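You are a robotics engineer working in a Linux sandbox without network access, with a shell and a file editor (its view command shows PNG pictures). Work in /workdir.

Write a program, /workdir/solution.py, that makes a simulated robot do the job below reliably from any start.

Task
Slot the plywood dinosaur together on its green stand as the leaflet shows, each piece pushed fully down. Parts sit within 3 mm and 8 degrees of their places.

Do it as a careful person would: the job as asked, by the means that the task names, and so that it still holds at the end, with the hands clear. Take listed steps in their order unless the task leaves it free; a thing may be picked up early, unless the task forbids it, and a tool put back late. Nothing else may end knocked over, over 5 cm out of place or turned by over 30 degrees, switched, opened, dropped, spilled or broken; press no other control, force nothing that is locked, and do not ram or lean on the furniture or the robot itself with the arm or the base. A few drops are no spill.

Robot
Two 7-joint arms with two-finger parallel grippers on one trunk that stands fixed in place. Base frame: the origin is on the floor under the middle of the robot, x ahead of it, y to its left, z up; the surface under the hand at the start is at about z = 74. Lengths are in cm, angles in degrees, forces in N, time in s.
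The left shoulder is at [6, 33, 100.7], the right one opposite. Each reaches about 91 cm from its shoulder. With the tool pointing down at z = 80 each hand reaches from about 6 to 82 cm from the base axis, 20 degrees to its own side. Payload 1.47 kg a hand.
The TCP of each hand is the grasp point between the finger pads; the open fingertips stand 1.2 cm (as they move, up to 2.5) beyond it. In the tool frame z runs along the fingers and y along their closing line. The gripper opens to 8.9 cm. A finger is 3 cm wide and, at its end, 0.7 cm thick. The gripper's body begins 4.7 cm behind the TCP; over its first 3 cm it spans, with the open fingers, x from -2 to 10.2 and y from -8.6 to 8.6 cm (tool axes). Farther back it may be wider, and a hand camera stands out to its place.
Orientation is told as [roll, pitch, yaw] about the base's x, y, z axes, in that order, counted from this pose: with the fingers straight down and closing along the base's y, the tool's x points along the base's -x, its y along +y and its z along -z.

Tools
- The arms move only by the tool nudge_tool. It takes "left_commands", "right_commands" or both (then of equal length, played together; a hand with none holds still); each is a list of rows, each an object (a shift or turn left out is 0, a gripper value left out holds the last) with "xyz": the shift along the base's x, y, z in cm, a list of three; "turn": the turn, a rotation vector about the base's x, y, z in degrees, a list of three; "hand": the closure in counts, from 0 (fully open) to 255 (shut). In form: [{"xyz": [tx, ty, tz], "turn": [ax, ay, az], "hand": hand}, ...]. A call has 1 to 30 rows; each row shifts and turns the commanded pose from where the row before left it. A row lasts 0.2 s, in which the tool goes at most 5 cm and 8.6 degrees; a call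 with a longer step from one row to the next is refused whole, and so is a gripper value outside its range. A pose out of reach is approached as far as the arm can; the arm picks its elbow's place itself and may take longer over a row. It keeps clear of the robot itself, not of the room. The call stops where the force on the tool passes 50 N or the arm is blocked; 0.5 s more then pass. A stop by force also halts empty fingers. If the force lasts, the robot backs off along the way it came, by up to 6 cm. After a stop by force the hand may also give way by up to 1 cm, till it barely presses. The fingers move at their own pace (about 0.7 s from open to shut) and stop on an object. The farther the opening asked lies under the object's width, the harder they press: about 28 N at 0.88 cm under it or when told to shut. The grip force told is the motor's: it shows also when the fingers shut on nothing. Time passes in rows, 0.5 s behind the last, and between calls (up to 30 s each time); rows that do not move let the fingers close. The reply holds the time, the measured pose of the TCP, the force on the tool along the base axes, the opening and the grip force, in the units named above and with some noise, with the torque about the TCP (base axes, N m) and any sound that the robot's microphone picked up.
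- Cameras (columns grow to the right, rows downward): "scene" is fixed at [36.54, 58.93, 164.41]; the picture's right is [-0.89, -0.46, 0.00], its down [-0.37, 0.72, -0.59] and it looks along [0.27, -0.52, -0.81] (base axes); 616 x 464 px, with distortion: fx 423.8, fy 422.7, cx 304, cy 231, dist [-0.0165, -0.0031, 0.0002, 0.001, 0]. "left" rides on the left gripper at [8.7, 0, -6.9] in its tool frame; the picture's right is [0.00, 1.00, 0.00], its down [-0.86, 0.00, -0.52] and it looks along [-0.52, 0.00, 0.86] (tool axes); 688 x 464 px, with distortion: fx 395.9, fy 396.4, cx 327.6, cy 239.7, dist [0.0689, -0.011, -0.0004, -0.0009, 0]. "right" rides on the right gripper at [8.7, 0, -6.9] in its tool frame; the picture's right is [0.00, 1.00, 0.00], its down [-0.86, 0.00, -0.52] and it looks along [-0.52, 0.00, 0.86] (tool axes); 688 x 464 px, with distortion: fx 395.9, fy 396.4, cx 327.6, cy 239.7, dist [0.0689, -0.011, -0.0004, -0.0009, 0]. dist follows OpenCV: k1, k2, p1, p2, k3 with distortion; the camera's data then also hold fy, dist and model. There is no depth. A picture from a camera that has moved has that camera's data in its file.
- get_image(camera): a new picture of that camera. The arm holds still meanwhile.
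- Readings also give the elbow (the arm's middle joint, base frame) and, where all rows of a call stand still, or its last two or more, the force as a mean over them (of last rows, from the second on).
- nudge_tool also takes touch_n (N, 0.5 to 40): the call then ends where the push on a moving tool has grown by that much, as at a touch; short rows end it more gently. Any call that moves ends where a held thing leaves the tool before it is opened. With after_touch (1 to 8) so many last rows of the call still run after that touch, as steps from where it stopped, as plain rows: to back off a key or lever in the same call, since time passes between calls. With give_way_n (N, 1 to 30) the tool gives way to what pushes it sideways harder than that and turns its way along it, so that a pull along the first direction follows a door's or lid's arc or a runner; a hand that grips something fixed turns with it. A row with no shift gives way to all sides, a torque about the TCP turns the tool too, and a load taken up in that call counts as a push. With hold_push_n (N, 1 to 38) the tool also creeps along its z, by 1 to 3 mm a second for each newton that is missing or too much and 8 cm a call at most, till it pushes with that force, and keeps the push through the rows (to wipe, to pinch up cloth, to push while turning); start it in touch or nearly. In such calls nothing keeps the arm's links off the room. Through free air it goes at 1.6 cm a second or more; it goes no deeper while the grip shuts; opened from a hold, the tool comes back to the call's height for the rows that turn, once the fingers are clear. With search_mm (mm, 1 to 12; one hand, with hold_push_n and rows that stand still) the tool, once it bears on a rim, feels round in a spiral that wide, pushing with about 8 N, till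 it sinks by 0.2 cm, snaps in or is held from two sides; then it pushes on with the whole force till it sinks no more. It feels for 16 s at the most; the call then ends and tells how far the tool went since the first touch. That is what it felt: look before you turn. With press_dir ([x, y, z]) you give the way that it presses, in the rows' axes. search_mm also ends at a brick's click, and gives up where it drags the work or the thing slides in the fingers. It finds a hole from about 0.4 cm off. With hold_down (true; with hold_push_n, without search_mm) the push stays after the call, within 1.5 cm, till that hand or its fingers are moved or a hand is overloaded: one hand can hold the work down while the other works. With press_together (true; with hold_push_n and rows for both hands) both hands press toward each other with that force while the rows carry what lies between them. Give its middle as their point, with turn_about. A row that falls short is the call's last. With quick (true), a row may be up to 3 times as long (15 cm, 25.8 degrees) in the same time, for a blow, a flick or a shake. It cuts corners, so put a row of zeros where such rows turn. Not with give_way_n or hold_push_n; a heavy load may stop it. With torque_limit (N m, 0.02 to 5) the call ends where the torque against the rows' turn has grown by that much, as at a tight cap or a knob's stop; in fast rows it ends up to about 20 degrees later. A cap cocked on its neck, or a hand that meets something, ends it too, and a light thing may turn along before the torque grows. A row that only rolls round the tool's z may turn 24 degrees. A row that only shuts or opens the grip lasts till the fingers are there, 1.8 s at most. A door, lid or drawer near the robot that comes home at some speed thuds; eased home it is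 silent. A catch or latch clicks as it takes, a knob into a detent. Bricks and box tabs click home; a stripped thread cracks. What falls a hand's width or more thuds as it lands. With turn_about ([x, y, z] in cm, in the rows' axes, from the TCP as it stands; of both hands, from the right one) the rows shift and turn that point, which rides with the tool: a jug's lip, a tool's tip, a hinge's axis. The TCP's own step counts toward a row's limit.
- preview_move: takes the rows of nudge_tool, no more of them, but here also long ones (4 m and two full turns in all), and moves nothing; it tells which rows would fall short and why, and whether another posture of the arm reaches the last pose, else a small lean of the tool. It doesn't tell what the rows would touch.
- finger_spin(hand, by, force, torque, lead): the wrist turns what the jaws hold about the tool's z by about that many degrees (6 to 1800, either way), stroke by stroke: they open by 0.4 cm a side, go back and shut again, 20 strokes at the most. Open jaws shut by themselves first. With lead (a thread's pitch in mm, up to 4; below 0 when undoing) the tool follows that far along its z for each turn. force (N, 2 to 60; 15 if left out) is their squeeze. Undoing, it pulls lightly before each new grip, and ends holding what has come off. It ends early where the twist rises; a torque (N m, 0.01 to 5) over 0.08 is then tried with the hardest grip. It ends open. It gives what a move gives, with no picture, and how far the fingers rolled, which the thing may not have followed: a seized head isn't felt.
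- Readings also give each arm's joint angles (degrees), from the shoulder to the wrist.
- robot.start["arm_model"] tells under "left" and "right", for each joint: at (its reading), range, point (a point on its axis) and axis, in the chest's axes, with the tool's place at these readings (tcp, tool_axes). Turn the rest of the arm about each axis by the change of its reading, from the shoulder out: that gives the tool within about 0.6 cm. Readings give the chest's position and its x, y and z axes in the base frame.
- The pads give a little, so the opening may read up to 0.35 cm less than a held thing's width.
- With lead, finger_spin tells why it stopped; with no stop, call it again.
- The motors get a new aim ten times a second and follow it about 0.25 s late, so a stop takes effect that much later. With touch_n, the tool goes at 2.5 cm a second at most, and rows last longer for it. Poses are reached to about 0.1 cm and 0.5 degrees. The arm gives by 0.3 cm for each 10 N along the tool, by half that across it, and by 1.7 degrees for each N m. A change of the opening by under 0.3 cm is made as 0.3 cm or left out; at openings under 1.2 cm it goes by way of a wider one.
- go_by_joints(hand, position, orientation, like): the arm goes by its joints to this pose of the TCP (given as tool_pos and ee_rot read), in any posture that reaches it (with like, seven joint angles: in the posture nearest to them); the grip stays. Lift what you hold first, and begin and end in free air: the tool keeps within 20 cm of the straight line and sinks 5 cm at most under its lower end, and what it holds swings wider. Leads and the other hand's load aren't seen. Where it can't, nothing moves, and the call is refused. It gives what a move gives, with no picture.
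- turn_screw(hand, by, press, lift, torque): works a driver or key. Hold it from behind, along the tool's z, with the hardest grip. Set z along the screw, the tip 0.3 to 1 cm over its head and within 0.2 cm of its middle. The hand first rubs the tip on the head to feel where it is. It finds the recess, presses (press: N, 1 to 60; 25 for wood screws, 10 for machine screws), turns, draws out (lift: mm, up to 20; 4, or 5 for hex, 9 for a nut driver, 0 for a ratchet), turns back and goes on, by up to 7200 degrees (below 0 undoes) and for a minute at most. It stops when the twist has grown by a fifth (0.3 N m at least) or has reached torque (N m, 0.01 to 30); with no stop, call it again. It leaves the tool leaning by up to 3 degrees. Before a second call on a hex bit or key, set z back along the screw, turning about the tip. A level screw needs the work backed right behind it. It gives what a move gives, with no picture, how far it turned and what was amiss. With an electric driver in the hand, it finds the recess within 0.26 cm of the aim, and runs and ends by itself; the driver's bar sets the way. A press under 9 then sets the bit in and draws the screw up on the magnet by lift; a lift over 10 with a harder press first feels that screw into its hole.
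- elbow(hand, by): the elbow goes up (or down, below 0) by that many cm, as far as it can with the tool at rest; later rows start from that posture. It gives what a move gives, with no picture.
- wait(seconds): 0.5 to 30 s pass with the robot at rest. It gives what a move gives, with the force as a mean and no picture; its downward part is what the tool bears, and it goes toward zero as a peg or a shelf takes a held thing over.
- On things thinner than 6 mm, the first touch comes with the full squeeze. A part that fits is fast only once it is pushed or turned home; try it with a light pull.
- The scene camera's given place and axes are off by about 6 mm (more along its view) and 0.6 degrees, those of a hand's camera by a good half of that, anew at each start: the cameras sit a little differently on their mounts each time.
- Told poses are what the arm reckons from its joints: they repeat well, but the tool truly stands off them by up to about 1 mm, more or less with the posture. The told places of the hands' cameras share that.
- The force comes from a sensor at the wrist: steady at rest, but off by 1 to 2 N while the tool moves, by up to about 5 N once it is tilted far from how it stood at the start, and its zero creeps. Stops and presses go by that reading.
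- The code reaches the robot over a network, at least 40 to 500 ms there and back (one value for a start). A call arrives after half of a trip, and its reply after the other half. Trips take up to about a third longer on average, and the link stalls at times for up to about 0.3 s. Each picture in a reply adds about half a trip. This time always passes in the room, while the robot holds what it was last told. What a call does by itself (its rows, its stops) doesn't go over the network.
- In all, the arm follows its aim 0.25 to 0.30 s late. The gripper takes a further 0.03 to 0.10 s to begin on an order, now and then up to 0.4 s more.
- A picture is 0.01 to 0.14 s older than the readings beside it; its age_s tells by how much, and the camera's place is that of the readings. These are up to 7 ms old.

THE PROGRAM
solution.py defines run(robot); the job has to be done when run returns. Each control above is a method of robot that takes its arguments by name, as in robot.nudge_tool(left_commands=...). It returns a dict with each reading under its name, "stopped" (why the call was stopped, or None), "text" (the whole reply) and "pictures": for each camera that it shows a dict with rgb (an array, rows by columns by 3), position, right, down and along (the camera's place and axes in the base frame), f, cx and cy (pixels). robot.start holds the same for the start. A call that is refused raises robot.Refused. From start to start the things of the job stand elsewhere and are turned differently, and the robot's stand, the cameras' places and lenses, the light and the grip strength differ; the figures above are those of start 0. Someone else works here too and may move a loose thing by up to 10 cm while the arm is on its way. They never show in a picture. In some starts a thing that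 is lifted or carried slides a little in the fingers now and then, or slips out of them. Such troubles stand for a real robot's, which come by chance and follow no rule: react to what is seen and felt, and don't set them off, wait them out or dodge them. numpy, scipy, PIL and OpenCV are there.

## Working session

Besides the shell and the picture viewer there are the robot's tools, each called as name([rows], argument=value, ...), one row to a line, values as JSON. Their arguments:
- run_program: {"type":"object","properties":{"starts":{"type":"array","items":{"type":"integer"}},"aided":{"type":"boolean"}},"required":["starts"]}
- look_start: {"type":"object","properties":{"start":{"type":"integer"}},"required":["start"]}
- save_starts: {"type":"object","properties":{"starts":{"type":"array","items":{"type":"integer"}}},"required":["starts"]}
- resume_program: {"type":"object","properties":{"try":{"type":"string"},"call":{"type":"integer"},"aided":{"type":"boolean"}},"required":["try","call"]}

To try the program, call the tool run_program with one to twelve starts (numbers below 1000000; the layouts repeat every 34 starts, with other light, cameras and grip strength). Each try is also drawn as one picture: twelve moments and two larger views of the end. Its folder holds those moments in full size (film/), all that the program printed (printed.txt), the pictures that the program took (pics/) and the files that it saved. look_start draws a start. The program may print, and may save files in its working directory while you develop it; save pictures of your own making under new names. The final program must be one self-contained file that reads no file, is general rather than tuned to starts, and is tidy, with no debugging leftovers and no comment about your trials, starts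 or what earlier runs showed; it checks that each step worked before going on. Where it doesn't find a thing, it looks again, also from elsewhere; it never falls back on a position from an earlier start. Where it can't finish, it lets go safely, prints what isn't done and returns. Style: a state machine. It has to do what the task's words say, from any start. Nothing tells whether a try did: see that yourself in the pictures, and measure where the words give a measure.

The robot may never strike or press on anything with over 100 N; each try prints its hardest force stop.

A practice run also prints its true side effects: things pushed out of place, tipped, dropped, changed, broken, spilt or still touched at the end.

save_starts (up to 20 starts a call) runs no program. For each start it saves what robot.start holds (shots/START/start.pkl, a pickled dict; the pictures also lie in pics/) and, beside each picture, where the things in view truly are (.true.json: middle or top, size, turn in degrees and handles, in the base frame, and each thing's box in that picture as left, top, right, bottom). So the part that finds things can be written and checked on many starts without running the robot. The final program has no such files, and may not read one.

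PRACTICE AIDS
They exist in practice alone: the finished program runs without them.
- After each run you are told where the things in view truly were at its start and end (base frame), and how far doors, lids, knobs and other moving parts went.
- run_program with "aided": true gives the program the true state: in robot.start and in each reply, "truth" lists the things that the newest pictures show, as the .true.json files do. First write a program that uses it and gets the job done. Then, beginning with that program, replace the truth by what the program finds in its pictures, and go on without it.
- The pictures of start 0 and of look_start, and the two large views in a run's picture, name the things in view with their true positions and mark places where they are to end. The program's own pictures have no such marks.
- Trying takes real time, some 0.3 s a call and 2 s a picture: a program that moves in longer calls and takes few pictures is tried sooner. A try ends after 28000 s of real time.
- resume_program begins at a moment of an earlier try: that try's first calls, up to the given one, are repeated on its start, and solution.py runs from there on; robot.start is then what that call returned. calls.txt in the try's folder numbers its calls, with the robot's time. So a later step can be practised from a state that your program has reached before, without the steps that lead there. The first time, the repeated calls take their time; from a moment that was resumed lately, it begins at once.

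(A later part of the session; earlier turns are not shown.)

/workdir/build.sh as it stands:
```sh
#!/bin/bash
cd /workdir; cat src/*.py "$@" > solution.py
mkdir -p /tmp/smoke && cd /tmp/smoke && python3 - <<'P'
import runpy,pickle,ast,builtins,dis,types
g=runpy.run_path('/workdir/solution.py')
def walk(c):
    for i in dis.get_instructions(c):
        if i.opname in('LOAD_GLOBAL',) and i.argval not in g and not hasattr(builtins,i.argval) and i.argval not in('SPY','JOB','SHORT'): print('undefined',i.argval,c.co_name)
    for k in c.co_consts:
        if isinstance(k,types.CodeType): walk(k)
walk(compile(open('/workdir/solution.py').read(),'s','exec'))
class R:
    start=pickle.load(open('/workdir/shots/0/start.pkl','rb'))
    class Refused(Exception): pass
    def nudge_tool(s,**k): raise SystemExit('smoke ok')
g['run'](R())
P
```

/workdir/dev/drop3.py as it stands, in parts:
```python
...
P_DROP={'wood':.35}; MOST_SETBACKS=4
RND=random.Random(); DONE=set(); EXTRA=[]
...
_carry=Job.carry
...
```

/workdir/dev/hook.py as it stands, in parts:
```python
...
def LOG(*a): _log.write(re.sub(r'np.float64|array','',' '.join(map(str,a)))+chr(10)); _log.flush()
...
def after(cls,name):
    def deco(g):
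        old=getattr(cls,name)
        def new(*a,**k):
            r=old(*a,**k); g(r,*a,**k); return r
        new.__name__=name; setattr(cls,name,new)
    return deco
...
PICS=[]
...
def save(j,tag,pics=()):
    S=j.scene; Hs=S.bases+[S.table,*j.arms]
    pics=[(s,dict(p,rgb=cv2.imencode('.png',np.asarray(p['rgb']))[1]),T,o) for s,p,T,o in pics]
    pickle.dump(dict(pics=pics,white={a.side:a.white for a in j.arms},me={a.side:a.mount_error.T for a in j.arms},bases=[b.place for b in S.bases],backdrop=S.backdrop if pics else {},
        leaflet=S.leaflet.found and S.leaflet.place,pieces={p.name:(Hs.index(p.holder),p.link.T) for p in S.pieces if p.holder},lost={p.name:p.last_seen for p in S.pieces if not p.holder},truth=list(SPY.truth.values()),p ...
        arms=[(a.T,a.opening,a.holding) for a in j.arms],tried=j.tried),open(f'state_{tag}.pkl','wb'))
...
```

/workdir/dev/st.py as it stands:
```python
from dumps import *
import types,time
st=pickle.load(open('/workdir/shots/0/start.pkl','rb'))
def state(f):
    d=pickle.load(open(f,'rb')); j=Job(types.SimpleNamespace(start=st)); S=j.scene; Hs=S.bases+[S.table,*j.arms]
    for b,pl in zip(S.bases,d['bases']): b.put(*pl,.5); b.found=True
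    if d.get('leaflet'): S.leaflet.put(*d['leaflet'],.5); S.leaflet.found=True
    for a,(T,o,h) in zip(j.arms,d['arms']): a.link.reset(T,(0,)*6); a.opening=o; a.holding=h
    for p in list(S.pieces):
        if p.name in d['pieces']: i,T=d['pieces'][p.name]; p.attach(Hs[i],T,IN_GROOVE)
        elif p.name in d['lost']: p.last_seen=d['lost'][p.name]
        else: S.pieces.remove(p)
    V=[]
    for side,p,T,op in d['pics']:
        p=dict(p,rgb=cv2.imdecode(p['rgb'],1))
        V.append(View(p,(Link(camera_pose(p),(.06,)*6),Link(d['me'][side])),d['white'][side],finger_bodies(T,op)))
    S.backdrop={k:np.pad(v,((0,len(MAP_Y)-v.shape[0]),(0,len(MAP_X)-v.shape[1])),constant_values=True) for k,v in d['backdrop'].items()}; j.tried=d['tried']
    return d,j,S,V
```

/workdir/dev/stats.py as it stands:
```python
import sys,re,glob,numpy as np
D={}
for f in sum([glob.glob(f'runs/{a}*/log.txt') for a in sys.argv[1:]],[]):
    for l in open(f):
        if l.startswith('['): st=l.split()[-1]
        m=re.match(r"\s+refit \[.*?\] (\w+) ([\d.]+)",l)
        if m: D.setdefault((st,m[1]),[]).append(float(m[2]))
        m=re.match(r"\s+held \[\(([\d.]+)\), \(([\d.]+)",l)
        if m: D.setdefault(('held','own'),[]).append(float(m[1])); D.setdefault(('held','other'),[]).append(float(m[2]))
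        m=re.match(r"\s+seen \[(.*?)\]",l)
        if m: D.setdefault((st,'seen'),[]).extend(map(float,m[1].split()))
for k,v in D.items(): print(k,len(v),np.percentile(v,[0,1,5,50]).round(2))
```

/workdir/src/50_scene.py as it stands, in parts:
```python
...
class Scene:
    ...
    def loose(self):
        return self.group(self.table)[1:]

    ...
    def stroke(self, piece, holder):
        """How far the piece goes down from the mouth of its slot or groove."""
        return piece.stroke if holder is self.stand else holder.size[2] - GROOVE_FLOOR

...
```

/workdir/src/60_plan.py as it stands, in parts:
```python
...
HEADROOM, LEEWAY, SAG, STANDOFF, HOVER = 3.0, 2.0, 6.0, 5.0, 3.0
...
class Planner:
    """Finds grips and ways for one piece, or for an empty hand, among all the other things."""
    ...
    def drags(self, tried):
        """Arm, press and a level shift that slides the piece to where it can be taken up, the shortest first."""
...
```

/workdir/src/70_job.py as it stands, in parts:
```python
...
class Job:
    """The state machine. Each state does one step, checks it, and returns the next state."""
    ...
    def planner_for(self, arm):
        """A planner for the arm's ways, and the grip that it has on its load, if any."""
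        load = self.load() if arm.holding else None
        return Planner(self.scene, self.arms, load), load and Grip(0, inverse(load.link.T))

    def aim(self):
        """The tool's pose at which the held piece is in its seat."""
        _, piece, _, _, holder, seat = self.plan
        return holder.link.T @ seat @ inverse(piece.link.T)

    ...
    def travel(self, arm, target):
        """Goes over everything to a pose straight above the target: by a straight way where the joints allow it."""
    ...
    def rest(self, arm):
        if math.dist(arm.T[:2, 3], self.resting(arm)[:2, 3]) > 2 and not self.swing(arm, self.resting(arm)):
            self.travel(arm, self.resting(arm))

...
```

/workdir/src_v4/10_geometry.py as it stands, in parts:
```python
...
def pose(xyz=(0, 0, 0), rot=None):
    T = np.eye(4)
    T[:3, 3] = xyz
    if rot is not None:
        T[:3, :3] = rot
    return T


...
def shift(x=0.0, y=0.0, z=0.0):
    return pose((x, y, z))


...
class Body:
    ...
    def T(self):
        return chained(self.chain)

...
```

```bash
cd /workdir && cat dev/drop2.py dev/drop3.py dev/t_lost.py
```

```text
import random
PICS=[]
@after(Arm,'look')
def _(v,a):
    p=dict(SPY.last['pictures'][a.side]); p['rgb']=cv2.imencode('.png',np.asarray(p['rgb']))[1]; PICS.append((a.side,p,a.T,a.opening))
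def save(j,tag,piece=None,**k):
    S=j.scene
    pickle.dump(dict(pics=list(PICS),white={a.side:a.white for a in j.arms},me={a.side:a.mount_error.T for a in j.arms},bases=[b.place for b in S.bases],
        pieces={p.name:(S.bases.index(p.holder),p.link.T) for p in S.pieces if p.holder in S.bases},truth=list(SPY.truth.values()),piece=piece,shoulders=[a.shoulder for a in j.arms],**k),open(f'drop_{tag}.pkl','wb'))
    PICS.clear()
@after(Job,'calibrate')
def _(r,j):
    global RND,WOOD
    save(j,'00'); RND=random.Random(int(j.scene.stand.place[0]*1000)); WOOD=RND.random()<.5
def truth_of(p):
    w,h=(p.shape.high-p.shape.low)[:2]
    return min((t for t in SPY.truth.values() if min(t['size'])<1),key=lambda t:abs(max(t['size'][:2])-w)+abs(t['size'][2]-h))
_carry=Job.carry
def carry(j):
    _,piece,arm,_,holder,_=j.plan
    wood=piece.shape.colour=='wood'
    if not WOOD and (wood or RND.random()<.25): return _carry(j)
    planner,grip=j.planner_for(arm); route=planner.route(arm,arm.T,j.aim(),grip)
    rows=arm._rows(route+[shift(z=j.stroke()+1)@j.aim()]*(not WOOD),3,8)[:28]
    k=int(len(rows)*RND.random()**1.3); rows=rows[:k+2]; rows[k]['hand']=215
    arm.nudge(rows); at=piece.T[:3,3]; piece.holder=None; arm.set_opening(1.6); arm.rise(4); PICS.clear()
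    for x, y in ((60, -20), (45, -5), (42, 25), (60, 20), (60, 52)):
        if abs(y-at[1])<35:
            a=j.nearer_arm((x,y)); j.rest(j.other(a)); j.look_from(a,a.sighting(np.array([x,y,TABLE_Z]),50,180,25))
    t=truth_of(piece); b=Base('x',j.scene.stand.shape,np.eye(4),(1,1,1)); b.put(*t['centre'][:2],max(t['centre'][2],74)-4,0,1)
    if t['centre'][2]>70: j.look_around(j.nearer_arm(t['centre']),b)
    t=truth_of(piece); LOG('NOTE drop',piece.name,k,at,t['centre'],t['yaw'],t.get('tilt'))
    save(j,f'{LEAFLET.index(piece.name)+1:02d}',piece.name,at=at,true=t); j.scene.pieces.remove(piece)
    return j.choose
Job.carry=carry
def recover(j,e):
    p=j.plan.piece
    if p not in j.scene.pieces or p.holder is j.scene.stand: return None
    j.plan.arm.set_opening(1.6); j.plan.arm.rise(6); p.holder=None; j.scene.pieces.remove(p); return j.choose
Job.recover=recover
import random
P_DROP={'wood':.35}; MOST_SETBACKS=4
RND=random.Random(); DONE=set(); EXTRA=[]
_print=print
def print(*a): LOG('    print',*a)
_carry=Job.carry
def carry(j):
    _,piece,arm,_,holder,_=j.plan
    if piece in DONE or RND.random()>P_DROP.get(piece.shape.colour,.45):
        DONE.add(piece); return _carry(j)
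    DONE.add(piece)
    planner,grip=j.planner_for(arm); aim=shift(z=j.stroke()+HOVER)@j.aim(); route=planner.route(arm,arm.T,aim,grip)
    if not route: return _carry(j)
    rows=arm._rows(route,2.5,8)[:28]
    k=int(len(rows)*RND.random()); rows=rows[:k+2]; rows[k]['hand']=215
    LOG('    NOTE DROP',piece.name)
    SPY.nudge_tool(**{arm.side+'_commands':rows}); SPY.nudge_tool(**{arm.side+'_commands':[{'xyz':[0,0,1.5]}]*2}); arm.nudge([{'hand':255}])
    return j.carry
Job.carry=carry
_bodies=Scene.bodies
Scene.bodies=lambda s,without=(): _bodies(s,without)+[b for b in EXTRA if b not in without]
_sd=Job.set_down
def set_down(j):
    S=j.scene; bad=j.load() or next((p for p in S.pieces if p.holder in(None,S.table)),None) or (S.unmounted() or [None])[0]
    r=_sd(j)
    if bad is None or bad.shape.colour=='wood': return r
    LOG('    NOTE GAVE UP',bad.name); S.pieces.remove(bad); j.setbacks=0
    if bad.holder: EXTRA.append(bad)
    return j.choose
Job.set_down=set_down
from st import *
for f in sys.argv[1:]:
    d,j,S,V=state(f)
    p=next(p for p in S.pieces if not p.holder); w,h=(p.shape.high-p.shape.low)[:2]
    t=min((t for t in d['truth'] if min(t['size'])<1),key=lambda t:abs(max(t['size'][:2])-w)+abs(t['size'][2]-h))
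    t0=time.process_time(); se=Search(S,V[:-4],p); a,T=se.on_table(p.last_seen); pt=apply(T,p.shape.middle)
    views=sorted(V,key=lambda v:v.distance(pt)); c=Search(S,views[:8],p); b,T2=best_of([c.fitted(T,LOOSE),c.on_table(pt)])
    print(f,p.name,round(a,2),pt.round(1),'->',round(b,2),apply(T2,p.shape.middle).round(1),'score',c.scores(T2[None]).round(2),t['centre'],t['tilt'],round(time.process_time()-t0))
```

```bash
cd /workdir && python3 - <<'E'
s=open('dev/drop3.py').read()
s=s.replace("""    if piece in DONE or RND.random()>P_DROP.get(piece.shape.colour,.45):
        DONE.add(piece); return _carry(j)
    DONE.add(piece)
""","""    if LEFT.get(piece.name,0)<=0 or arm.T[2,2]>-.8: return _carry(j)
    LEFT[piece.name]-=1
""").replace("DONE=set()","LEFT={'horns':5,'frill':1,'blue rib':1}")
s=s.replace("""    planner,grip=j.planner_for(arm); aim=shift(z=j.stroke()+HOVER)@j.aim(); route""","""    if piece.name in FIRST:
        j.rest(arm.other)
        with contextlib.suppress(Trouble): j.travel(arm,pose((FIRST[piece.name]+j.aim()[:3,3]*.5)/1.5,j.aim()[:3,:3]))
    FIRST.setdefault(piece.name,arm.T[:3,3])
    planner,grip=j.planner_for(arm); aim=shift(z=j.stroke()+HOVER)@j.aim(); route""")
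s+='''
FIRST={}; DRAGS=[2]
_gather=Job.gather
def gather(j):
    p=j.scene.loose()[0]
    if DRAGS[0] and abs(p.T[2,2])>.9 and RND.random()<.5 and next(Planner(j.scene,j.arms,p).drags([]),None):
        DRAGS[0]-=1; return j.drag
    return _gather(j)
Job.gather=gather
@after(Job,'drag')
def _(r,j): LOG('    NOTE dragged to',next(p.last_seen for p in j.scene.pieces if not p.holder).round(0))
@after(Job,'search')
def _(r,j):
    p=LAST[0]; h=p.holder; p.holder=None
    if p.name=='horns': save(j,f'{SPY.n:04d}_found',[v.raw for v in j.views]+PICS)
    p.holder=h
LAST=[0]
@after(Scene,'note_found')
def _(r,sc,p,T): LAST[0]=p
'''
open('dev/drop4.py','w').write(s)
E
./build.sh dev/hook.py dev/drop4.py; df -h . | tail -1
```

```text
/dev/vda        252G  6.5G   75G   8% /smoke ok
```

run_program(starts=[402,403,404,405,376,377], aided=true)

```text
start 402: the program ran to its end; ended at 2264 s after 1075 calls; force stops 0; side effects: dino frill on the floor; picture: runs/029_start402/film.png
truly, at the start (base frame, cm): dinosaur stand middle [55.8, 26.0, 75.3], turned -81.0 degrees; dinosaur backbone middle [37.3, 36.2, 78.8], turned -89.0 degrees; front legs piece middle [53.2, 56.3, 82.1], turned -119.0 degrees; hind legs piece middle [54.2, -4.0, 82.2], turned -84.0 degrees; dinosaur rib middle [49.8, 50.2, 79.6], turned -119.0 degrees; dinosaur rib middle [54.9, 59.4, 80.3], turned -119.0 degrees; dinosaur rib middle [54.9, -11.0, 80.7], turned -84.0 degrees; dinosaur rib middle [53.4, 2.9, 80.5], turned -84.0 degrees; dinosaur rib middle [51.5, 53.3, 80.0], turned -119.0 degrees; dinosaur rib middle [55.3, -14.5, 79.1], turned -84.0 degrees; dinosaur rib middle [58.2, 65.5, 78.6], turned -119.0 degrees; dinosaur rib middle [53.8, -0.5, 78.1],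 turned -84.0 degrees; neck frill middle [54.5, -7.5, 79.0], turned -84.0 degrees; horns piece middle [56.5, 62.5, 78.8], turned -119.0 degrees; slotted parts block middle [54.4, -5.8, 75.1], turned -84.0 degrees; grooved batten middle [37.3, 36.1, 75.1], turned -89.0 degrees
truly, at the end (base frame, cm): dinosaur stand middle [55.8, 26.0, 75.3], turned -81.0 degrees; dinosaur backbone middle [55.8, 26.1, 87.2], turned -81.0 degrees; front legs piece middle [54.8, 32.5, 82.1], turned -81.0 degrees; hind legs piece middle [57.0, 18.6, 82.2], turned -81.0 degrees; dinosaur rib middle [54.4, 35.3, 86.9], turned -81.0 degrees; dinosaur rib middle [55.3, 29.7, 87.7], turned -82.0 degrees; dinosaur rib middle [55.7, 26.9, 87.8], turned -81.0 degrees; dinosaur rib middle [56.1, 24.2, 87.8], turned -81.0 degrees; dinosaur rib middle [56.5, 21.4, 88.1], turned -81.0 degrees; dinosaur rib middle [59.5, 8.3, 76.8], turned -81.0 degrees; dinosaur rib middle [57.8, 13.1, 86.1], turned -81.0 degrees; dinosaur rib middle [58.2, 10.3, 85.2], turned -80.0 degrees; horns piece middle [53.6, 40.8, 88.0], turned 99.0 degrees; slotted parts block middle [54.0, 57.9, 75.1], turned -119.0 degrees; grooved batten middle [37.3, 36.1, 75.1], turned -89.0 degrees

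start 403: the program ran to its end; ended at 3183 s after 1800 calls; force stops 0; side effects: none; picture: runs/029_start403/film.png
truly, at the start (base frame, cm): dinosaur stand middle [65.8, 30.1, 75.3], turned -98.0 degrees; dinosaur backbone middle [44.8, 26.8, 78.8], turned -93.0 degrees; front legs piece middle [64.8, 63.6, 82.1], turned -99.0 degrees; hind legs piece middle [65.6, 0.8, 82.2], turned -78.0 degrees; dinosaur rib middle [63.6, 56.7, 79.6], turned -99.0 degrees; dinosaur rib middle [65.4, 67.0, 80.3], turned -99.0 degrees; dinosaur rib middle [67.0, -6.0, 80.7], turned -78.0 degrees; dinosaur rib middle [64.2, 7.7, 80.5], turned -78.0 degrees; dinosaur rib middle [64.2, 60.1, 80.0], turned -99.0 degrees; dinosaur rib middle [67.7, -9.5, 79.1], turned -78.0 degrees; dinosaur rib middle [66.5, 73.9, 78.6], turned -99.0 degrees; dinosaur rib middle [64.9, 4.3, 78.1], turned -78.0 degrees; neck frill middle [66.3, -2.6, 79.0], turned -78.0 degrees; horns piece middle [65.9, 70.5, 78.8], turned -99.0 degrees; grooved batten middle [44.8, 26.6, 75.1], turned -93.0 degrees; slotted parts block middle [66.0, -0.9, 75.1], turned -78.0 degrees
truly, at the end (base frame, cm): dinosaur stand middle [65.8, 30.1, 75.3], turned -98.0 degrees; dinosaur backbone middle [65.9, 30.3, 87.2], turned -98.0 degrees; front legs piece middle [66.7, 36.7, 82.1], turned -98.0 degrees; hind legs piece middle [64.9, 22.8, 82.2], turned -98.0 degrees; dinosaur rib middle [67.1, 39.5, 86.9], turned -98.0 degrees; dinosaur rib middle [66.4, 33.9, 87.7], turned -94.0 degrees; dinosaur rib middle [66.0, 31.1, 87.8], turned -100.0 degrees; dinosaur rib middle [65.6, 28.4, 87.8], turned -98.0 degrees; dinosaur rib middle [65.3, 25.6, 88.1], turned -98.0 degrees; dinosaur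 rib middle [52.3, 40.3, 74.3], turned -90.0 degrees; dinosaur rib middle [64.1, 17.3, 86.1], turned -98.0 degrees; dinosaur rib middle [63.7, 14.5, 85.2], turned -98.0 degrees; neck frill middle [78.2, 31.9, 74.3], turned 129.0 degrees; horns piece middle [67.9, 45.0, 88.0], turned 82.0 degrees; slotted parts block middle [65.0, 65.3, 75.1], turned -100.0 degrees

start 404: the program ran to its end; ended at 1817 s after 922 calls; force stops 0; side effects: dino frill on the floor; picture: runs/029_start404/film.png
truly, at the start (base frame, cm): dinosaur stand middle [64.3, 20.5, 75.3], turned -85.0 degrees; dinosaur backbone middle [42.9, 17.9, 78.8], turned -90.0 degrees; front legs piece middle [56.2, 53.2, 82.1], turned -71.0 degrees; hind legs piece middle [56.6, -11.3, 82.2], turned -97.0 degrees; dinosaur rib middle [58.5, 46.5, 79.6], turned -71.0 degrees; dinosaur rib middle [55.0, 56.5, 80.3], turned -71.0 degrees; dinosaur rib middle [55.8, -18.3, 80.7], turned -97.0 degrees; dinosaur rib middle [57.4, -4.4, 80.5], turned -97.0 degrees; dinosaur rib middle [57.3, 49.8, 80.0], turned -71.0 degrees; dinosaur rib middle [55.4, -21.8, 79.1], turned -97.0 degrees; dinosaur rib middle [52.7, 63.1, 78.6], turned -71.0 degrees; dinosaur rib middle [57.0, -7.9, 78.1], turned -97.0 degrees; neck frill middle [56.2, -14.8, 79.0], turned -97.0 degrees; horns piece middle [53.8, 59.7, 78.8], turned -71.0 degrees; grooved batten middle [42.9, 17.7, 75.1], turned -90.0 degrees; slotted parts block middle [56.4, -13.1, 75.1], turned -97.0 degrees
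truly, at the end (base frame, cm): dinosaur stand middle [64.3, 20.5, 75.3], turned -85.0 degrees; dinosaur backbone middle [64.3, 20.7, 87.2], turned -84.0 degrees; front legs piece middle [63.6, 27.1, 82.1], turned -85.0 degrees; hind legs piece middle [65.0, 13.2, 82.2], turned -84.0 degrees; dinosaur rib middle [63.4, 29.9, 86.9], turned -84.0 degrees; dinosaur rib middle [63.9, 24.3, 87.7], turned -84.0 degrees; dinosaur rib middle [64.2, 21.5, 87.8], turned -85.0 degrees; dinosaur rib middle [64.5, 18.7, 87.8], turned -85.0 degrees; dinosaur rib middle [64.7, 15.9, 88.1], turned -85.0 degrees; dinosaur rib middle [65.3, 10.4, 87.1], turned -84.0 degrees; dinosaur rib middle [65.6, 7.6, 86.1], turned -84.0 degrees; dinosaur rib middle [65.9, 4.8, 85.2], turned -84.0 degrees; neck frill middle [34.7, 23.2, 0.3], turned -43.0 degrees; horns piece middle [60.9, 40.2, 74.3], turned 164.0 degrees; slotted parts block middle [55.6, 54.8, 75.1], turned -71.0 degrees

start 405: the program ran to its end; ended at 2809 s after 1349 calls; force stops 0; side effects: none; picture: runs/029_start405/film.png
truly, at the start (base frame, cm): dinosaur stand middle [72.4, 31.5, 75.3], turned -87.0 degrees; dinosaur backbone middle [51.1, 22.8, 78.8], turned -88.0 degrees; front legs piece middle [66.0, 61.3, 82.1], turned -85.0 degrees; hind legs piece middle [68.8, -1.3, 82.2], turned -82.0 degrees; dinosaur rib middle [66.6, 54.4, 79.6], turned -85.0 degrees; dinosaur rib middle [65.7, 64.8, 80.3], turned -85.0 degrees; dinosaur rib middle [69.8, -8.2, 80.7], turned -82.0 degrees; dinosaur rib middle [67.9, 5.6, 80.5], turned -82.0 degrees; dinosaur rib middle [66.3, 57.8, 80.0], turned -85.0 degrees; dinosaur rib middle [70.2, -11.7, 79.1], turned -82.0 degrees; dinosaur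 rib middle [65.1, 71.8, 78.6], turned -85.0 degrees; dinosaur rib middle [68.4, 2.2, 78.1], turned -82.0 degrees; neck frill middle [69.3, -4.8, 79.0], turned -82.0 degrees; horns piece middle [65.3, 68.3, 78.8], turned -85.0 degrees; grooved batten middle [51.1, 22.7, 75.1], turned -88.0 degrees; slotted parts block middle [69.1, -3.0, 75.1], turned -82.0 degrees
truly, at the end (base frame, cm): dinosaur stand middle [72.4, 31.5, 75.3], turned -88.0 degrees; dinosaur backbone middle [72.5, 31.6, 87.2], turned -88.0 degrees; front legs piece middle [72.2, 38.1, 82.1], turned -88.0 degrees; hind legs piece middle [72.7, 24.1, 82.2], turned -88.0 degrees; dinosaur rib middle [72.1, 40.9, 86.9], turned -88.0 degrees; dinosaur rib middle [72.3, 35.3, 87.7], turned -87.0 degrees; dinosaur rib middle [72.4, 32.5, 87.8], turned -88.0 degrees; dinosaur rib middle [72.5, 29.7, 87.8], turned -88.0 degrees; dinosaur rib middle [72.6, 26.9, 88.1], turned -88.0 degrees; dinosaur rib middle [72.8, 21.3, 87.1], turned 92.0 degrees; dinosaur rib middle [73.0, 18.5, 86.1], turned -87.0 degrees; dinosaur rib middle [73.1, 15.7, 85.2], turned -88.0 degrees; neck frill middle [72.0, 43.7, 88.6], turned -88.0 degrees; horns piece middle [78.6, 51.0, 74.3], turned 13.0 degrees; slotted parts block middle [65.9, 63.1, 75.1], turned -85.0 degrees

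start 376: the program ran to its end; ended at 2099 s after 964 calls; force stops 0; side effects: dino frill on the floor; picture: runs/029_start376/film.png
truly, at the start (base frame, cm): dinosaur stand middle [57.1, 14.5, 75.3], turned -75.0 degrees; dinosaur backbone middle [35.2, 11.8, 78.8], turned -90.0 degrees; front legs piece middle [59.1, 47.5, 82.1], turned -67.0 degrees; hind legs piece middle [60.8, -15.9, 82.2], turned -89.0 degrees; dinosaur rib middle [61.8, 41.1, 79.6], turned -67.0 degrees; dinosaur rib middle [57.7, 50.8, 80.3], turned -67.0 degrees; dinosaur rib middle [60.9, -22.9, 80.7], turned -89.0 degrees; dinosaur rib middle [60.6, -8.9, 80.5], turned -89.0 degrees; dinosaur rib middle [60.5, 44.3, 80.0], turned -67.0 degrees; dinosaur rib middle [61.0, -26.4, 79.1], turned -89.0 degrees; dinosaur rib middle [55.0, 57.2, 78.6], turned -67.0 degrees; dinosaur rib middle [60.7, -12.4, 78.1], turned -89.0 degrees; neck frill middle [60.9, -19.4, 79.0], turned -89.0 degrees; horns piece middle [56.3, 54.0, 78.8], turned -67.0 degrees; grooved batten middle [35.2, 11.6, 75.1], turned -90.0 degrees; slotted parts block middle [60.8, -17.6, 75.1], turned -89.0 degrees
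truly, at the end (base frame, cm): dinosaur stand middle [57.1, 14.5, 75.3], turned -75.0 degrees; dinosaur backbone middle [57.0, 14.7, 87.2], turned -75.0 degrees; front legs piece middle [55.4, 20.9, 82.1], turned -75.0 degrees; hind legs piece middle [58.9, 7.3, 82.2], turned -75.0 degrees; dinosaur rib middle [54.7, 23.6, 86.9], turned -75.0 degrees; dinosaur rib middle [56.1, 18.2, 87.7], turned -75.0 degrees; dinosaur rib middle [56.8, 15.5, 87.8], turned -76.0 degrees; dinosaur rib middle [57.5, 12.8, 87.8], turned -75.0 degrees; dinosaur rib middle [58.2, 10.1, 88.1], turned -75.0 degrees; dinosaur rib middle [67.8, -4.7, 75.8], turned -89.0 degrees; dinosaur rib middle [60.3, 1.9, 86.1], turned -75.0 degrees; dinosaur rib middle [61.0, -0.8, 85.2], turned -75.0 degrees; horns piece middle [53.3, 29.0, 88.0], turned -75.0 degrees; slotted parts block middle [58.4, 49.2, 75.1], turned -67.0 degrees

start 377: the program ran to its end; ended at 3353 s after 1597 calls; force stops 1, the hardest at 50 N; side effects: none; picture: runs/029_start377/film.png
truly, at the start (base frame, cm): dinosaur stand middle [72.8, 30.7, 75.3], turned -107.0 degrees; dinosaur backbone middle [52.0, 21.7, 78.8], turned -80.0 degrees; front legs piece middle [70.6, 60.4, 82.1], turned -82.0 degrees; hind legs piece middle [69.7, 1.2, 82.2], turned -94.0 degrees; dinosaur rib middle [71.6, 53.5, 79.6], turned -82.0 degrees; dinosaur rib middle [70.1, 63.9, 80.3], turned -82.0 degrees; dinosaur rib middle [69.2, -5.8, 80.7], turned -94.0 degrees; dinosaur rib middle [70.1, 8.2, 80.5], turned -94.0 degrees; dinosaur rib middle [71.1, 56.9, 80.0], turned -82.0 degrees; dinosaur rib middle [69.0, -9.3, 79.1], turned -94.0 degrees; dinosaur rib middle [69.1, 70.8, 78.6], turned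 -82.0 degrees; dinosaur rib middle [69.9, 4.7, 78.1], turned -94.0 degrees; neck frill middle [69.4, -2.3, 79.0], turned -94.0 degrees; horns piece middle [69.5, 67.3, 78.8], turned -82.0 degrees; grooved batten middle [52.0, 21.5, 75.1], turned -80.0 degrees
truly, at the end (base frame, cm): dinosaur stand middle [72.8, 30.7, 75.3], turned -107.0 degrees; dinosaur backbone middle [72.9, 30.8, 87.2], turned -107.0 degrees; front legs piece middle [74.7, 37.0, 82.1], turned -107.0 degrees; hind legs piece middle [70.7, 23.6, 82.2], turned -107.0 degrees; dinosaur rib middle [75.5, 39.7, 86.9], turned -103.0 degrees; dinosaur rib middle [73.9, 34.3, 87.7], turned -107.0 degrees; dinosaur rib middle [73.1, 31.6, 87.8], turned -107.0 degrees; dinosaur rib middle [72.3, 28.9, 87.8], turned -107.0 degrees; dinosaur rib middle [71.5, 26.2, 88.1], turned -106.0 degrees; dinosaur rib middle [90.1, -1.2, 74.3], turned -30.0 degrees; dinosaur rib middle [69.1, 18.2, 86.1], turned -107.0 degrees; dinosaur rib middle [68.3, 15.5, 85.2], turned -107.0 degrees; neck frill middle [87.1, 32.2, 74.3], turned 149.0 degrees; horns piece middle [82.7, 49.7, 76.2], turned 100.0 degrees; slotted parts block middle [70.4, 62.2, 75.1], turned -82.0 degrees
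```

```bash
cd /workdir; python3 dev/sum.py 029 | cut -c1-150; python3 dev/stats.py 029
```

```text
== runs/029_start376
  277 insert | INSERT pink rib right stand [-0.29]
  371 search | found blue rib table [66. -5. 76.] tilt 80 err 0.1
  386 gather | took r w1.6 at [-0. 7.1] dir [-0. -0.8 -0.6] lean 43
  386 gather | TROUBLE the piece slipped out of the right hand
  448 search | found blue rib table [68. -5. 76.] tilt 83 err 0.1
  465 drag | drag
  465 drag | TROUBLE no hand can get at the blue rib
  507 drag | drag
  507 drag | TROUBLE no hand can get at the blue rib
  550 set_down | GAVE UP blue rib
  608 search | found horns table [54. 56. 76.] tilt 90 err 0.1
  622 drag | drag
  622 drag | dragged to [59. 56. 76.]
  679 search | found horns table [58. 56. 76.] tilt 90 err 0.1
  689 gather | took l w4.0 at [0. 3.4] dir [ 0. 0. -1.] lean 0
  795 search | TROUBLE the frill was not found
  846 search | TROUBLE the frill was not found
  956 set_down | GAVE UP frill
  964 report | print All pieces are mounted.
   end 964 report frill left stand cost
== runs/029_start377
  117 carry | refit ['121_left'] stand 0.51 [-0.01 -0.02 -0.01 0. -0.01 -0. ]
  151 insert | INSERT orange rib left stand [1.33 1.37]
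  297 insert | INSERT pink rib left stand [-0.28]
  412 search | found blue rib table [90. -1. 74.] tilt 90 err 0.1
  422 drag | drag
  422 drag | TROUBLE no hand can get at the blue rib
  487 drag | drag
  487 drag | TROUBLE no hand can get at the blue rib
  617 set_down | GAVE UP blue rib
  696 search | found horns table [73. 59. 80.] tilt 1 err 0.1
  711 gather | took l w0.6 at [-0.7 5.3] dir [ 0.3 -1. 0. ] lean 16
  806 search | found horns table [74. 50. 77.] tilt 87 err 0.1
  821 drag | drag
  821 drag | # 832 nudge_tool stops so far: 1, the hardest at 50 N | stopped in row 8 (left hand): the force on the tool passed its limit at 50 N (the
  821 drag | # 833 nudge_tool stops so far: 1, the hardest at 50 N
  821 drag | dragged to [69. 50. 77.]
  833 survey | # 834 nudge_tool stops so far: 1, the hardest at 50 N
  833 survey | # 835 go_by_joints stops so far: 1, the hardest at 50 N
  833 survey | # 836 go_by_joints stops so far: 1, the hardest at 50 N
  914 gather | took l w4.0 at [-0. 2.5] dir [ 0. 0. -1.] lean 4
  955 carry | # 956 go_by_joints stops so far: 1, the hardest at 50 N
  955 carry | # 957 go_by_joints stops so far: 1, the hardest at 50 N
  955 carry | # 958 nudge_tool stops so far: 1, the hardest at 50 N
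  959 align | # 960 nudge_tool stops so far: 1, the hardest at 50 N
  1057 search | TROUBLE the horns was not found
  1131 search | TROUBLE the horns was not found
  1294 drag | drag
  1294 drag | TROUBLE no hand can get at the horns
  1294 set_down | GAVE UP horns
  1294 pick | # 1296 nudge_tool stops so far: 1, the hardest at 50 N
  1294 pick | # 1297 nudge_tool stops so far: 1, the hardest at 50 N
  1307 survey | # 1309 go_by_joints stops so far: 1, the hardest at 50 N
  1307 survey | # 1310 go_by_joints stops so far: 1, the hardest at 50 N
  1373 search | found frill table [87. 32. 74.] tilt 90 err 0.1
  1388 drag | drag
  1388 drag | TROUBLE no hand can get at the frill
  1453 drag | drag
  1453 drag | TROUBLE no hand can get at the frill
  1583 set_down | GAVE UP frill
  1592 report | print All pieces are mounted.
   end 1592 report frill left stand cost
== runs/029_start402
  282 insert | INSERT pink rib left stand [-0.33]
  376 search | found blue rib table [58. 7. 79.] tilt 38 err 0.0
  386 drag | drag
  386 drag | TROUBLE no hand can get at the blue rib
  429 drag | drag
  429 drag | TROUBLE no hand can get at the blue rib
  515 set_down | GAVE UP blue rib
  574 search | found horns table [63. 43. 74.] tilt 90 err 0.0
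  586 gather | took l w4.0 at [0. 0.3] dir [ 0. 0. -1.] lean 0
  646 insert | INSERT horns right block cost [1.3]
  731 search | found horns table [62. 44. 74.] tilt 90 err 0.1
  743 gather | took l w4.5 at [-0.1 6.9] dir [0. 0. 1.] lean 0
  807 insert | INSERT horns left stand cost [-0.27]
  877 search | TROUBLE the frill was not found
  935 search | TROUBLE the frill was not found
  1063 set_down | GAVE UP frill
  1074 report | print All pieces are mounted.
   end 1074 report frill left stand cost
== runs/029_start403
  68 insert | INSERT front legs left stand [1.61]
  251 insert | INSERT teal rib left stand [1.37 1.37]
  344 insert | INSERT pink rib left stand [-0.3]
  450 search | found blue rib table [61. 11. 76.] tilt 106 err 0.1
  463 gather | took l w7.0 at [0.1 3.8] dir [0. 0.6 0.8] lean 28
  480 hand_over | TROUBLE the hands cannot meet
  551 align | slid blue rib 0.7 err 0.9
  583 align | held [(0.0), (0.9)] [ 0.01 0.41 0. -0.18 -0.1 -0.24]
  589 insert | INSERT blue rib left stand [3.13 3.08]
  593 align | slid blue rib 1.3 err 0.7
  593 align | held [(0.03), (0.91)] [ 0.67 1.06 0.02 -0.2 0.28 -1.23]
  598 insert | INSERT blue rib left stand [4.7 3.06 2.87]
  608 insert | TROUBLE the blue rib does not go in
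  671 align | held [(0.14), (0.9)] [ 0.09 0.44 0.01 -0.08 0.05 0.01]
  677 insert | INSERT blue rib left block [1.96 1.85 1.88]
  687 align | held [(0.31), (0.93)] [ 0.2 0.42 0.01 -0.11 0.06 -0.1 ]
  694 insert | INSERT blue rib left block [2.05 2.07 2.04]
  710 insert | TROUBLE the blue rib does not go in
  804 insert | TROUBLE the blue rib does not go in
  809 set_down | GAVE UP blue rib
  817 pick | TROUBLE the left hand met something on its way down
  948 search | found horns table [64. 63. 77.] tilt 90 err 0.1
  963 gather | took l w4.0 at [-0. 3.4] dir [0. 0. 1.] lean 0
  1086 search | found horns table [53. 52. 74.] tilt 90 err 0.1
  1103 drag | drag
  1103 drag | dragged to [51. 48. 74.]
  1190 drag | drag
  1190 drag | dragged to [56. 49. 74.]
  1277 gather | took l w4.0 at [-0. 3.4] dir [0. 0. 1.] lean 0
  1568 search | found frill table [78. 32. 74.] tilt 90 err 0.1
  1587 drag | drag
  1587 drag | TROUBLE no hand can get at the frill
  1640 drag | drag
  1640 drag | TROUBLE no hand can get at the frill
  1750 set_down | GAVE UP frill
  1757 report | print All pieces are mounted.
   end 1757 report frill left stand cost
== runs/029_start404
  228 insert | INSERT green rib left stand [1.38 1.37]
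  293 insert | INSERT pink rib left stand [-0.25]
  389 search | found blue rib table [66. -3. 76.] tilt 108 err 0.2
  404 gather | took r w7.0 at [0. 3.4] dir [0. 0.3 0.9] lean 12
  521 search | found horns table [61. 40. 74.] tilt 90 err 0.1
  539 drag | drag
  539 drag | TROUBLE no hand can get at the horns
  584 drag | drag
  584 drag | TROUBLE no hand can get at the horns
  677 set_down | GAVE UP horns
  738 search | TROUBLE the frill was not found
  791 search | TROUBLE the frill was not found
  914 set_down | GAVE UP frill
  922 report | print All pieces are mounted.
   end 922 report frill left stand cost
== runs/029_start405
  286 insert | INSERT pink rib left stand [-0.33]
  406 search | found blue rib table [ 54. -12. 77.] tilt 125 err 0.0
  420 gather | took r w0.6 at [1.4 3.3] dir [-0.9 0.5 -0. ] lean 5
  558 search | found horns table [56. 63. 76.] tilt 107 err 0.1
  571 drag | drag
  571 drag | dragged to [54. 58. 76.]
  649 search | found horns table [56. 63. 76.] tilt 107 err 0.1
  662 gather | took l w4.0 at [-0. 2.5] dir [0. 0. 1.] lean 18
  748 take_stock | find_leaflet no leaflet [87.91 16.08 87.06] 0.14
  809 drag | drag
  809 drag | dragged to [73. 54. 77.]
  837 take_stock | find_leaflet no leaflet [87.96 16.06 86.71] 0.13
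  898 gather | took l w4.0 at [-0. 1.6] dir [ 0. 0. -1.] lean 1
  1218 drag | TROUBLE no hand can get at the horns
  1218 set_down | GAVE UP horns
  1297 search | found frill block [69. -5. 79.] tilt 0 err 0.1
  1349 report | print All pieces are mounted.
   end 1349 report frill left stand cost
('take_stock', 'seen') 810 [0.66 0.69 0.77 0.91]
('pick', 'block') 82 [0.83 0.85 0.88 0.95]
('carry', 'stand') 67 [0.51 0.62 0.75 0.86]
('align', 'stand') 146 [0.72 0.73 0.81 0.9 ]
('held', 'own') 89 [0.   0.02 0.32 0.86]
('held', 'other') 89 [0.7  0.74 0.83 0.93]
('release', 'stand') 66 [0.73 0.8  0.86 0.9 ]
('release', 'seen') 75 [0.79 0.8  0.86 0.93]
('pick', 'batten') 7 [0.88 0.88 0.88 0.94]
('inspect', 'stand') 6 [0.81 0.81 0.82 0.86]
('inspect', 'seen') 66 [0.59 0.6  0.63 0.88]
('carry', 'block') 10 [0.92 0.92 0.92 0.94]
('align', 'block') 30 [0.9  0.9  0.9  0.92]
('release', 'block') 8 [0.91 0.91 0.91 0.94]
('carry', 'batten') 1 [0.92 0.92 0.92 0.92]
('align', 'batten') 2 [0.99 0.99 0.99 0.99]
('release', 'batten') 1 [0.99 0.99 0.99 0.99]
```

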